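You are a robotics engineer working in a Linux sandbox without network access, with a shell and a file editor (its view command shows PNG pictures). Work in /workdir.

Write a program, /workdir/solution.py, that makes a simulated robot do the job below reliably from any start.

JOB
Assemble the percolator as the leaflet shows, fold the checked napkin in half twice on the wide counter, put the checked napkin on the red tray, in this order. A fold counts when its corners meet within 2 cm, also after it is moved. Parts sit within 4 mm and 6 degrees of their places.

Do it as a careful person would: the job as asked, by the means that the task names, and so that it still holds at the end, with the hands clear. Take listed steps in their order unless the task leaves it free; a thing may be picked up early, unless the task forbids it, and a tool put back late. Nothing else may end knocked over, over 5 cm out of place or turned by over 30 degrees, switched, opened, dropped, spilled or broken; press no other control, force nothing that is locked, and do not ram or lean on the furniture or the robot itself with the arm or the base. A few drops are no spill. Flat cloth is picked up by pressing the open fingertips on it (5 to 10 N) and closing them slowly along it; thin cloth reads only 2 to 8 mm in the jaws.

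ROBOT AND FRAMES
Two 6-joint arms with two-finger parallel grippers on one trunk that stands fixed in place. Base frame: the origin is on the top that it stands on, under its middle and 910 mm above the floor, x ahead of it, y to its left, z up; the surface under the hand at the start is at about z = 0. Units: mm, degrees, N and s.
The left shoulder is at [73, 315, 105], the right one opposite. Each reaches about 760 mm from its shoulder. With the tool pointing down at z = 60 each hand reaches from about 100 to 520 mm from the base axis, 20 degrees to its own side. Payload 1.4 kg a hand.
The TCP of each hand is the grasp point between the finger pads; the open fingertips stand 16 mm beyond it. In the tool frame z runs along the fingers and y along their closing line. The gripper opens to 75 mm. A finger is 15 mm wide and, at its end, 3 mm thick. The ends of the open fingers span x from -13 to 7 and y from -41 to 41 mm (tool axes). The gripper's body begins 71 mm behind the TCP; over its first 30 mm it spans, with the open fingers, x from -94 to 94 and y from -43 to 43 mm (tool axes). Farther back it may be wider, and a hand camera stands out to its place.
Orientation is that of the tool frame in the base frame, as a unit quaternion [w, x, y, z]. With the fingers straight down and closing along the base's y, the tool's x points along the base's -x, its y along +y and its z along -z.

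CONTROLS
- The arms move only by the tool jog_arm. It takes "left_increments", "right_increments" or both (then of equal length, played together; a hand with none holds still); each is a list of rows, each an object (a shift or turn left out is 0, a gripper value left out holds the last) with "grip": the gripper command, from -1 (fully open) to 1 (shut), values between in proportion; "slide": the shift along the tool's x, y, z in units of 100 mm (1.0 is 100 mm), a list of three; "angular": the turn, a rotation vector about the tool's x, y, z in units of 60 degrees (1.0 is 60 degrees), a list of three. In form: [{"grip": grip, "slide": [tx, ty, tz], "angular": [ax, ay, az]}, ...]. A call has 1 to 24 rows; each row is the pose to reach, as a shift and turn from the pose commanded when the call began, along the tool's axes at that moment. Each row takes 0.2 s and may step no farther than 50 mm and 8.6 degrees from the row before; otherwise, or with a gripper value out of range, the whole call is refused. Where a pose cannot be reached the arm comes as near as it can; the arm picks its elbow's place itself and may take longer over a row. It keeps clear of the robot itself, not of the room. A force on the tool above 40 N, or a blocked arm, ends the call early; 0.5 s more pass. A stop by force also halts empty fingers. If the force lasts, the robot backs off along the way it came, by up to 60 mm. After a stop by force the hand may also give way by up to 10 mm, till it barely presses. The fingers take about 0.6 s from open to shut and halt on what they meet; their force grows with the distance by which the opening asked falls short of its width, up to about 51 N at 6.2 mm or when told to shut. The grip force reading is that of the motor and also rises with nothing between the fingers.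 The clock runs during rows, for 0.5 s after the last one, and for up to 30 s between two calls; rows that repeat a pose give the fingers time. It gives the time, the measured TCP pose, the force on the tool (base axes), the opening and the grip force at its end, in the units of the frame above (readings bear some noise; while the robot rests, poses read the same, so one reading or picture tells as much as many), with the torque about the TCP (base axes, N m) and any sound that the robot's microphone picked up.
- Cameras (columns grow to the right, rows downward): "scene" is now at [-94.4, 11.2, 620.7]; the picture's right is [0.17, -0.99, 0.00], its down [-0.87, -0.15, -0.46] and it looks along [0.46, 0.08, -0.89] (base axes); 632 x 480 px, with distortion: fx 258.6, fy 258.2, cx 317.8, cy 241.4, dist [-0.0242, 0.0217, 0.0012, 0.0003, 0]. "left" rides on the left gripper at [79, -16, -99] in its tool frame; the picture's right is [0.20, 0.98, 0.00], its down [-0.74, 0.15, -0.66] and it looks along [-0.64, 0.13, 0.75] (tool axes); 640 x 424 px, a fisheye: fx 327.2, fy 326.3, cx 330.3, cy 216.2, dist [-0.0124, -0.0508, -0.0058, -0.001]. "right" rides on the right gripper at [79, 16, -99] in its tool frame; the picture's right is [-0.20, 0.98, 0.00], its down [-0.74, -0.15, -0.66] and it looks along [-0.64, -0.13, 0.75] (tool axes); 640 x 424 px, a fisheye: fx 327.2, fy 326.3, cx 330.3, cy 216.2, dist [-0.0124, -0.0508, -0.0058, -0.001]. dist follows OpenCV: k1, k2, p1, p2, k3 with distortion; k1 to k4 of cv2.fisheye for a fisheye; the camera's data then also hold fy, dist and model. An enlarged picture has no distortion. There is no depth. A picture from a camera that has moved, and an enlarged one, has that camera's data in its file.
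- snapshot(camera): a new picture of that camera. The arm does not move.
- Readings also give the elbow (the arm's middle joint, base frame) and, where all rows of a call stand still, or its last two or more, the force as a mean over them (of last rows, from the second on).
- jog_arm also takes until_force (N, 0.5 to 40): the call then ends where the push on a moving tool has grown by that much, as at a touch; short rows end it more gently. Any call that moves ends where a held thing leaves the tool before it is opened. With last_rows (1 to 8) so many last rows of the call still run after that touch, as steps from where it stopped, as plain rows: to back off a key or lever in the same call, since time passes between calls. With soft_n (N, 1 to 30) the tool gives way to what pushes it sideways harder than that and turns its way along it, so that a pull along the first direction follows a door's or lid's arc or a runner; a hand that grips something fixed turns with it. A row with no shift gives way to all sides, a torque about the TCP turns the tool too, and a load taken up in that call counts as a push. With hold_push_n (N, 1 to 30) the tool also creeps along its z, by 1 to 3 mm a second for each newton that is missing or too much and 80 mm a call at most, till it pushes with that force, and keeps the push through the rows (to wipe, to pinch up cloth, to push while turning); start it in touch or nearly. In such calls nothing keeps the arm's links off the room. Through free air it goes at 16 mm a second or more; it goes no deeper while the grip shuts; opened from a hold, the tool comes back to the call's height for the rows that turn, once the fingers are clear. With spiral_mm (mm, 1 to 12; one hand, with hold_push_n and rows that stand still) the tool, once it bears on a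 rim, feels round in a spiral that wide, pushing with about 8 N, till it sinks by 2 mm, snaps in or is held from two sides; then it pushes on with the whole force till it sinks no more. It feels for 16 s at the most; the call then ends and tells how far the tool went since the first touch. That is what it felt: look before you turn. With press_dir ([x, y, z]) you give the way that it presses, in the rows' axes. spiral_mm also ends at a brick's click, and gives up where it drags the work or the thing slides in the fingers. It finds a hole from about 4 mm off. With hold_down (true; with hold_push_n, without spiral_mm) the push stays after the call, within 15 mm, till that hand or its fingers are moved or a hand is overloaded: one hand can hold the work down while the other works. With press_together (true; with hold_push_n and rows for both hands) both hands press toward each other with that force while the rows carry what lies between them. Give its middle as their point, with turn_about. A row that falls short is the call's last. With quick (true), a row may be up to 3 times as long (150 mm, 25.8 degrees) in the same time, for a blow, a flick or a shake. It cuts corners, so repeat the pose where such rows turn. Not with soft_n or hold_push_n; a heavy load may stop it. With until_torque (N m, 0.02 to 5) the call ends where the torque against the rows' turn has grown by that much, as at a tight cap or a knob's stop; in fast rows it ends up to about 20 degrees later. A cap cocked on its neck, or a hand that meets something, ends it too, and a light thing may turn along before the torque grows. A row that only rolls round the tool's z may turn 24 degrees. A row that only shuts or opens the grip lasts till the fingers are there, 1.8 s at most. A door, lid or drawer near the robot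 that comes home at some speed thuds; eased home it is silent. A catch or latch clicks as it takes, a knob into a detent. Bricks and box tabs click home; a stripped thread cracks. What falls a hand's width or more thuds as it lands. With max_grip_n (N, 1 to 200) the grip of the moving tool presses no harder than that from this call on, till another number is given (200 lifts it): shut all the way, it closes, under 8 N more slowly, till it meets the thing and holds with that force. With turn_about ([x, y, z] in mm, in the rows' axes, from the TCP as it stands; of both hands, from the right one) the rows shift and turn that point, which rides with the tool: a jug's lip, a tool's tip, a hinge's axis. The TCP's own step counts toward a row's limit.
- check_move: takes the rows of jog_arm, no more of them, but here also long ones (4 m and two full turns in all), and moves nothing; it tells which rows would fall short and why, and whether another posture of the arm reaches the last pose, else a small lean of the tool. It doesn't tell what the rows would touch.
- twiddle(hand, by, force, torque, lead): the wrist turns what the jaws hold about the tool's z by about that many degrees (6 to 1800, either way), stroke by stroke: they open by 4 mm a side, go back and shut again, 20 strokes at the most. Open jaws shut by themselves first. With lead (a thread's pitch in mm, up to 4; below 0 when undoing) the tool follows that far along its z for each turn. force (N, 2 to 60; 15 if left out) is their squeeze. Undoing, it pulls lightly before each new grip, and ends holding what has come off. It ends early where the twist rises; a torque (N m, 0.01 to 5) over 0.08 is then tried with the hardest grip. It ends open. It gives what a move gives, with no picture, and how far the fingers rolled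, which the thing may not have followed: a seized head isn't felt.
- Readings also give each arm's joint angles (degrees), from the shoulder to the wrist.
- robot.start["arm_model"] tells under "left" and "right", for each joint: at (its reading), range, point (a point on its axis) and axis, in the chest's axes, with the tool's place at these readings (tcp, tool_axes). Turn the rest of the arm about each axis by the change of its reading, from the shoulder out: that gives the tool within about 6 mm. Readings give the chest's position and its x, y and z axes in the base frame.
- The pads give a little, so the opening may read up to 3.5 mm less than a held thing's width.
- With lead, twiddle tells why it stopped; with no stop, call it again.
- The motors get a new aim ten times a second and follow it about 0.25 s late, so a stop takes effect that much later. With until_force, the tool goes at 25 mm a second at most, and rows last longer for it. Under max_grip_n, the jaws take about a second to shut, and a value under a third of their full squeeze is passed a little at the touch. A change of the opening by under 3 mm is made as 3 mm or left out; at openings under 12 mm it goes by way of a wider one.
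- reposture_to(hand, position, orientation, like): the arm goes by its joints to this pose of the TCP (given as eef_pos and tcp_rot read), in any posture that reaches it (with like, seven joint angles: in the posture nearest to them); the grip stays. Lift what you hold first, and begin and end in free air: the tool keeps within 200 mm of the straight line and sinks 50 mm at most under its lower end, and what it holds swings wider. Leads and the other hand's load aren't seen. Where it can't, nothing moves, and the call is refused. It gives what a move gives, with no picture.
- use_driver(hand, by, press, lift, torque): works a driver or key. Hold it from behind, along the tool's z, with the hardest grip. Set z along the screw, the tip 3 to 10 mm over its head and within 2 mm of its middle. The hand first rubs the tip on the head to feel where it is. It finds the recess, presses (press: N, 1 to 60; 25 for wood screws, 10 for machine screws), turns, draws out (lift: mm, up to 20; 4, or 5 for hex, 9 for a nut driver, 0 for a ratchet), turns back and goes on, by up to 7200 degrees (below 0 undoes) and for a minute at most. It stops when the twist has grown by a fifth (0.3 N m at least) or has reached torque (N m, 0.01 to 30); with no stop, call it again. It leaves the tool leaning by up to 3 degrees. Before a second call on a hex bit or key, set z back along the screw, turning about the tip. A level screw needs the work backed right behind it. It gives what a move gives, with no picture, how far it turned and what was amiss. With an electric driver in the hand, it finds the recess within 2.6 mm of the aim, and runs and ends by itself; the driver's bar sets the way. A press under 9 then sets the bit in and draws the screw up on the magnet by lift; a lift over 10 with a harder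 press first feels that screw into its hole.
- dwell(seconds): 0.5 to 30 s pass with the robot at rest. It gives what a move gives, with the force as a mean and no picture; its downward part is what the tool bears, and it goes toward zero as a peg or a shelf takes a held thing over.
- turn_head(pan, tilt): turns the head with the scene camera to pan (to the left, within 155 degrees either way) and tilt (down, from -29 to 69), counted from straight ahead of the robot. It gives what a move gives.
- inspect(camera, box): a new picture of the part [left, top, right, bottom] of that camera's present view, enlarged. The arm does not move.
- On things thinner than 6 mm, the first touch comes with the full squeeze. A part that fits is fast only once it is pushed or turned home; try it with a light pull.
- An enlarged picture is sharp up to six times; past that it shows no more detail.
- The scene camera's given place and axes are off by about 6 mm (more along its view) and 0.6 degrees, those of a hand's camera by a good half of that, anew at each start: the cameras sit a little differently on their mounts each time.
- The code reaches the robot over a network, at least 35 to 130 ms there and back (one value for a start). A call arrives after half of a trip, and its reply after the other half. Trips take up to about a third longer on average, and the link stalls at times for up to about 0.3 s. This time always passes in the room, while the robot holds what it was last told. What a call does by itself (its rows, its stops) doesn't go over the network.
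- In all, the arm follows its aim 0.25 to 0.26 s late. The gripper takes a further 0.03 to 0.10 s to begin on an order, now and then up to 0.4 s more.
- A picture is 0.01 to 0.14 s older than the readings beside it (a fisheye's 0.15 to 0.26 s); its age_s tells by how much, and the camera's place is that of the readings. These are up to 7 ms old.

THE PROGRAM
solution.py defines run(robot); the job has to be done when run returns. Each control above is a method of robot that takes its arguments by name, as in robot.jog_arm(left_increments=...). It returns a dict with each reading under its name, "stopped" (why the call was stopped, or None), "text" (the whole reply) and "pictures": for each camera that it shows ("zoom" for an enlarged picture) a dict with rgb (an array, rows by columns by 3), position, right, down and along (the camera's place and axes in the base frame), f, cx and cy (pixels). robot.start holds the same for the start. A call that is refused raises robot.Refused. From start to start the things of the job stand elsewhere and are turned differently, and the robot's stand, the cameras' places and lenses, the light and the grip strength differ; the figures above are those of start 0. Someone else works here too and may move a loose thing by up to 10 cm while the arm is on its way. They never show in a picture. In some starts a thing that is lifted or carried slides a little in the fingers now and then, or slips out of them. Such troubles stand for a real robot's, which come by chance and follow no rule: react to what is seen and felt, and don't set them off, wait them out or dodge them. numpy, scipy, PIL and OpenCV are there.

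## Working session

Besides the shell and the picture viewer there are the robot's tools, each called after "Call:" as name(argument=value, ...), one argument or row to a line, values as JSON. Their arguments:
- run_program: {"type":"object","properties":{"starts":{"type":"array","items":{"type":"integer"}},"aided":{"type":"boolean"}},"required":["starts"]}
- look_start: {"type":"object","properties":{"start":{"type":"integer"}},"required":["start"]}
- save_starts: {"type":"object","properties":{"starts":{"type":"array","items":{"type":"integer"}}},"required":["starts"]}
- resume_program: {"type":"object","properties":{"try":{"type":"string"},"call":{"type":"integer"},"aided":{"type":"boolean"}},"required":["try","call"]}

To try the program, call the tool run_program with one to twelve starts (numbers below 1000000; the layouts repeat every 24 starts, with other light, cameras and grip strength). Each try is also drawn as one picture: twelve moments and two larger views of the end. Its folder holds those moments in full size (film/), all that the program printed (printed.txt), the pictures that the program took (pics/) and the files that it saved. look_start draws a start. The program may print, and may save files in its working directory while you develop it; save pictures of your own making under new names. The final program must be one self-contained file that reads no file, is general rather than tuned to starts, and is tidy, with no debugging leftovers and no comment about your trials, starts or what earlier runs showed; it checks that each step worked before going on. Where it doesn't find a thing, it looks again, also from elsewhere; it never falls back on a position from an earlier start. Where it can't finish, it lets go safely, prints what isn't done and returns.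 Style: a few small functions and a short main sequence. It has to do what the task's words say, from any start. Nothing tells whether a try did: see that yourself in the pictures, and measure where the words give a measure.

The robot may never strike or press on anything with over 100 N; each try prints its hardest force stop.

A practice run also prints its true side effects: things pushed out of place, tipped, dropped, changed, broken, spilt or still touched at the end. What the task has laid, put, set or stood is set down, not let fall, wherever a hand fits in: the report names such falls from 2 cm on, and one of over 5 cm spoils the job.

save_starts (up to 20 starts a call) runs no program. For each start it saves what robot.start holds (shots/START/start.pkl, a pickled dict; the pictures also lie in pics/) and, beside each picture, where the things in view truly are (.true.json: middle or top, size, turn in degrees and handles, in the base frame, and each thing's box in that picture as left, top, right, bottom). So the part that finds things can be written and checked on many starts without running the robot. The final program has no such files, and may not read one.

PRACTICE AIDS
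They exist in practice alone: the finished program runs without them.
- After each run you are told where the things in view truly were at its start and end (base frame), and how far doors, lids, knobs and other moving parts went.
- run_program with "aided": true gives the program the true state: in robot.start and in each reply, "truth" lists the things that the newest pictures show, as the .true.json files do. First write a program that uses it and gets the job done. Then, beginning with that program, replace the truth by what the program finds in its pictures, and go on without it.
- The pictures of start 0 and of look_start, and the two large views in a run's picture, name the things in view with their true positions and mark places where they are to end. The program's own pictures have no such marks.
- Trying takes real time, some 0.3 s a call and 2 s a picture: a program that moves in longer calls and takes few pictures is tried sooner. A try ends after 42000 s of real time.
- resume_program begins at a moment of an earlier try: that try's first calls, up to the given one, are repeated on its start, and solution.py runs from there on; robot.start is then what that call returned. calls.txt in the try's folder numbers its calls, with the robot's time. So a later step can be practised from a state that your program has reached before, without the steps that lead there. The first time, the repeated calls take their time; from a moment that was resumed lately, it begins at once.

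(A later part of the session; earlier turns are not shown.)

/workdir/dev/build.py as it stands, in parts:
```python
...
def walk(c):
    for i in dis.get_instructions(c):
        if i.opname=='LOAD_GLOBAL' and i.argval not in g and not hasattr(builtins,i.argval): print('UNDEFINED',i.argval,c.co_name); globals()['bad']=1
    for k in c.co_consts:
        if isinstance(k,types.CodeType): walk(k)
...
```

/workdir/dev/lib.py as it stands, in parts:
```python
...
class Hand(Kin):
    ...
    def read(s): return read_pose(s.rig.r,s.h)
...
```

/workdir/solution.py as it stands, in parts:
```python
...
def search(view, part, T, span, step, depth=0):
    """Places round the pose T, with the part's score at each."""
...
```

View /workdir/runs/180_start271/film.png

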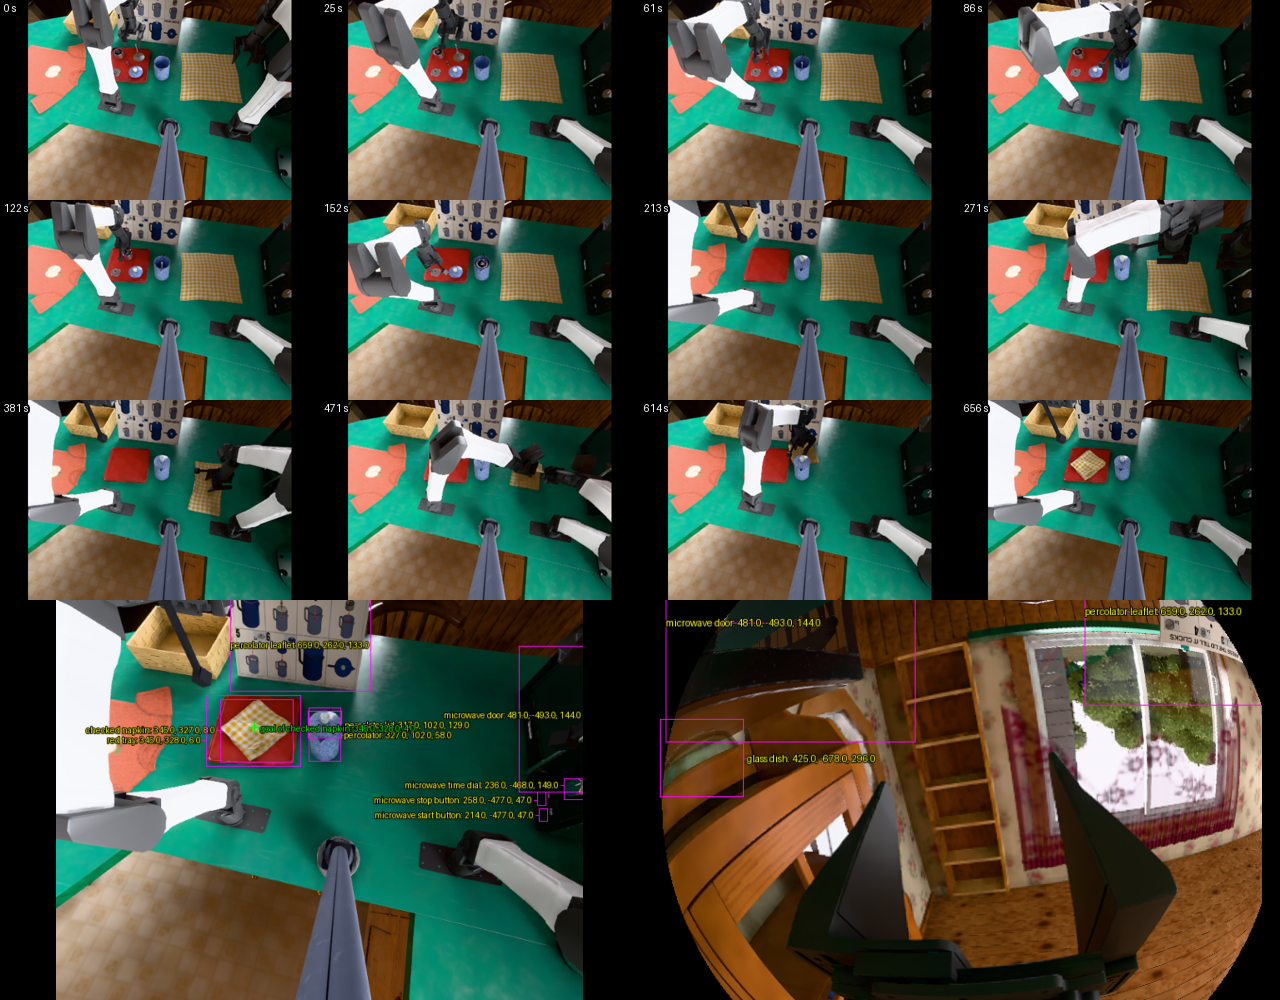

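```bash
cd /workdir; python3 dev/build.py --final; grep -v "# dbg$" dev/src/e_cloth_vision.py; grep -h "percolator leaflet middle" -o -r --include=*.txt -m1 layouts.txt | head -1; grep -o "leaflet middle \[[^]]*\], turned [-0-9.]*" layouts.txt | sort -u | cut -c16- | tr '\n' ';'
```

```text
1644 lines
# ---------------------------------------------------------------- seeing the napkin

Layers = namedtuple('Layers', 'grid shown cloth counter checks')


def disk(radius):
    return cv2.getStructuringElement(cv2.MORPH_ELLIPSE, (2 * round(radius) + 1,) * 2)


def layers(view, grid):
    """On a level grid: where anything shows, the checked cloth and the green counter, and the checks' contrast."""
    res = grid[1, 0, 0] - grid[0, 0, 0]
    image = view.top_down(grid)
    seen = np.isfinite(image).all(-1)
    r, g, b = np.moveaxis(np.nan_to_num(image) + 4, -1, 0)
    glare, yellow = np.clip((g - 120) / 80, 0, 1), (g - b) / (g + b)
    counter = (r < (0.75 + 0.2 * glare) * g) & (b < 1.1 * g) & seen
    dots = (yellow > 0.2 - 0.09 * glare ** 2) & (r > 0.9 * g) & (r < 1.8 * g) & (g > 50) & seen
    level = blur(g * dots, 20 / res) / (blur(dots, 20 / res) + 1e-6)
    cloth = (cv2.dilate(dots.astype(np.uint8), disk(12 / res)) > 0) & ~counter & (g > 0.7 * level) & (b < 1.2 * g)
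    share = blur(cloth, 12 / res) + 1e-6
    checks = (yellow - blur(yellow * cloth, 12 / res) / share) * cloth
    return Layers(grid, seen, cloth, counter, checks / np.sqrt(blur(checks ** 2, 12 / res) / share + 1e-3))


COUNTER = plane((60, -540), (660, 100), 1, 2)


def overview(rig, grid):
    """The layers as the scene camera shows them, with the hands out of its way."""
    rig.park()
    view = rig.scene(grid[[0, -1], 0, 0], grid[0, [0, -1], 1])
    return layers(view, grid)


def calibrate(arm, reference, sigma=0.5):
    """Match the hand camera's picture of the napkin to the scene camera's, and learn the arm's errors from it."""
    view, move = arm.look(), np.zeros(6)
    start, H = view.pose, arm.sensitivity(view.eye)
    prior = np.linalg.inv(H @ (arm.cov + DRIFT) @ H.T + np.diag([1, 1, 1, .005, .005, .005]) ** 2)
    for scale in np.repeat((7, 4, 2, 1), 5):
        seen, rays = layers(view, reference.grid), reference.grid - view.eye
        known, both = (seen.cloth | seen.counter) & (reference.cloth | reference.counter), seen.cloth & reference.cloth
        terms = [(3 * seen.cloth, 3 * reference.cloth, known), (seen.checks, reference.checks, both)]
        A, b = prior.copy(), -prior @ move
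        for mine, theirs, mask in terms[:2 if scale <= 2 else 1]:
            mine, theirs = (blur(image * mask, scale) / (blur(mask, scale) + 1e-3) for image in (mine, theirs))
            (gx, gy), error, d = np.array(np.gradient((mine + theirs) / 2, 2))[:, mask], (mine - theirs)[mask], rays[mask]
            slope = np.c_[gx, gy, -(gx * d[:, 0] + gy * d[:, 1]) / d[:, 2]]
            J = np.c_[slope, np.cross(d, slope)]
            weighted = J.T * 0.5 / scale ** 2 / ((norm(d) / 200) ** 2 + 0.5) / (1 + (error / 0.7) ** 2)
            A, b = A + weighted @ J, b + weighted @ error
        move = move + np.linalg.solve(A, b)
        view.pose = nudge(start, move)
    match = np.corrcoef(seen.checks[both], reference.checks[both])[0, 1] if both.sum() > 200 else 0
    fits = match > 0 and match + 2 * np.mean((seen.cloth == reference.cloth)[known]) > 2.05
    if fits:
        arm.learn(start[:3, 3], move, np.array([1, 1, 1, .01, .01, .01]) * sigma)
    return fits


def warm_up(rig):
    """Learn the left arm's errors from two looks at the napkin."""
    arm = rig.left
    for hand in rig.arms:
        rig.rise(hand, 200)
    reference = overview(rig, COUNTER)
    poses = [tips_at(p, arm.bearing(p) + roll, 10) for p, roll in (([300, -60, 0], 15), ([330, -20, 0], -15))]
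    rig.go({arm: arm.swing(arm.raised(poses[0], 260))}, width=75)
    for T in poses:
        rig.go({arm: arm.raised(T, 170)})
        if not arm.mount.any():
            arm.find_mount()
        calibrate(arm, reference)
    rig.rise(arm, 250)


def silhouette(seen, share=1.0):
    """The points on the rim of the largest piece of cloth, and of those that have at least that share of its area."""
    mask = cv2.morphologyEx(seen.cloth.astype(np.uint8), cv2.MORPH_OPEN, disk(1))
    rims = cv2.findContours(mask, cv2.RETR_EXTERNAL, cv2.CHAIN_APPROX_NONE)[0]
    largest = max(map(cv2.contourArea, rims), default=0)
    if largest < 800:
        raise Trouble('the napkin is not in sight')
    rim = np.vstack([rim for rim in rims if cv2.contourArea(rim) >= share * largest])
    return seen.grid[rim[:, 0, 1], rim[:, 0, 0]] * FLAT


def outermost(rim, way):
    """The corner of the rim that points that way."""
    reach = rim @ way
    return rim[reach > reach.max() - 2].mean(0) + 2 * way


def stands_free(seen, corner, way):
    """Whether the counter shows beyond the corner, so that it is not where something hides the cloth."""
    near = norm(seen.grid - corner - way * 4) < 10
    return np.mean(seen.counter[near]) > 0.5 and np.mean((seen.counter | seen.cloth)[near]) > 0.85


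def corners_of(seen, rim):
    """The near left, near right, far right and far left corner of an oblong rim; a hidden one follows from the others."""
    box = cv2.boxPoints(cv2.minAreaRect(rim[:, :2].astype(np.float32)))
    ways = [towards((heading(box[1] - box[0]) + 45) % 90 + angle) for angle in (90, 180, 270, 0)]
    corners = np.array([outermost(rim, way) for way in ways])
    missing = [corners[i - 1] + corners[i - 3] - corners[i - 2] - corners[i] for i in range(4)]
    gains = [0 if stands_free(seen, corner, way) else rest @ way for corner, rest, way in zip(corners, missing, ways)]
    if max(gains) > 3:
        corners[np.argmax(gains)] += missing[np.argmax(gains)]
    return corners


def corner_seen(arm, near, way, within):
    """Where the hand's camera shows the corner that is expected near that place, and at its height."""
    seen = layers(arm.look(), plane(near - 70, near + 70, near[2] + 1, 0.5))
    corner = outermost(silhouette(seen, 0.1), way) + UP * near[2]
    if norm(corner - near) > within or np.mean((seen.shown & ~seen.cloth)[norm(seen.grid - corner - way * 4) < 8]) < 0.5:
        raise Trouble('the napkin is not where it was seen')
    return corner


MAST = np.array([40.0, 0.0, 0.0])


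def obstacles(rig):
    """Posts (place, radius, top) that stand for the pot, its knob, handle and spout, the mast, the microwave and its handle."""
    pot, view = find_pot(rig, LID)
    ways = circle([0, 0, 0], 1, 72)
    ring = view.top_down(np.array([pot + r * ways + UP * z for r, z in ((55, 100), (65, 100), (75, 95), (75, 80))])) + 4
    black = (ring.max(-1) < 0.6 * np.nanmedian(ring.max(-1))) & (ring[..., 0] > 0.5 * ring[..., 1])
    handle = ways[np.argmax(black.mean(0) + 0.2 * ways @ unit(pot - view.eye))]
    grid = plane((200, -700), (600, -350), 0, 2)
    red, green, _ = np.moveaxis(np.nan_to_num(rig.scene((200, 600), (-700, -350)).top_down(grid)), -1, 0)
    level = np.log(blur(np.maximum(green - red, 0), 1) + 8)
    front = grid[0, 3 + np.clip(level[:, 6:] - level[:, :-6], 0, 1).mean(0).argmax(), 1]
    return [(pot, 44, 118), (pot, 10, 150), (pot + 65 * handle, 15, 110), (pot - 50 * handle, 10, 118),
            (MAST, 30, 600), (np.array([330, front - 5000, 0]), 5000, 300), (np.array([295, front - 20, 0]), 70, 300)]
```

```bash
cd /workdir && python3 - <<'E'
import re,ast
s=open('solution.py').read(); t=ast.parse(s)
names={n.name for n in ast.walk(t) if isinstance(n,(ast.FunctionDef,ast.ClassDef))}|{x.id for n in t.body if isinstance(n,ast.Assign) for g in n.targets for x in ast.walk(g) if isinstance(x,ast.Name)}|{(a.asname or a.name) for n in t.body if isinstance(n,(ast.Import,ast.ImportFrom)) for a in n.names}
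print([n for n in names if len(re.findall(r'\b'+n+r'\b',s))<2]); print(max(map(len,s.splitlines())), sum(len(l)>130 for l in s.splitlines()))
print([l for l in s.splitlines() if re.search(r'truth|dbg|pickle|open\(|say\(|imwrite',l)])
E
head -22 solution.py; cp solution.py dev/final_185.py
```

```text
['crossing']
153 10
[]
"""Assemble the percolator, fold the checked napkin twice and lay it on the red tray."""
import re
from collections import namedtuple
from contextlib import suppress

import cv2
import numpy as np
from scipy.ndimage import grey_erosion, uniform_filter1d
from scipy.spatial.transform import Rotation

UP = np.array([0.0, 0.0, 1.0])
FLAT = np.array([1.0, 1.0, 0.0])


class Trouble(Exception):
    """A step went wrong in a way that may be worth another attempt."""


def attempt(step, *arguments, tries):
    """Do a step, beginning it anew after trouble."""
    for left in reversed(range(tries)):
        try:
```

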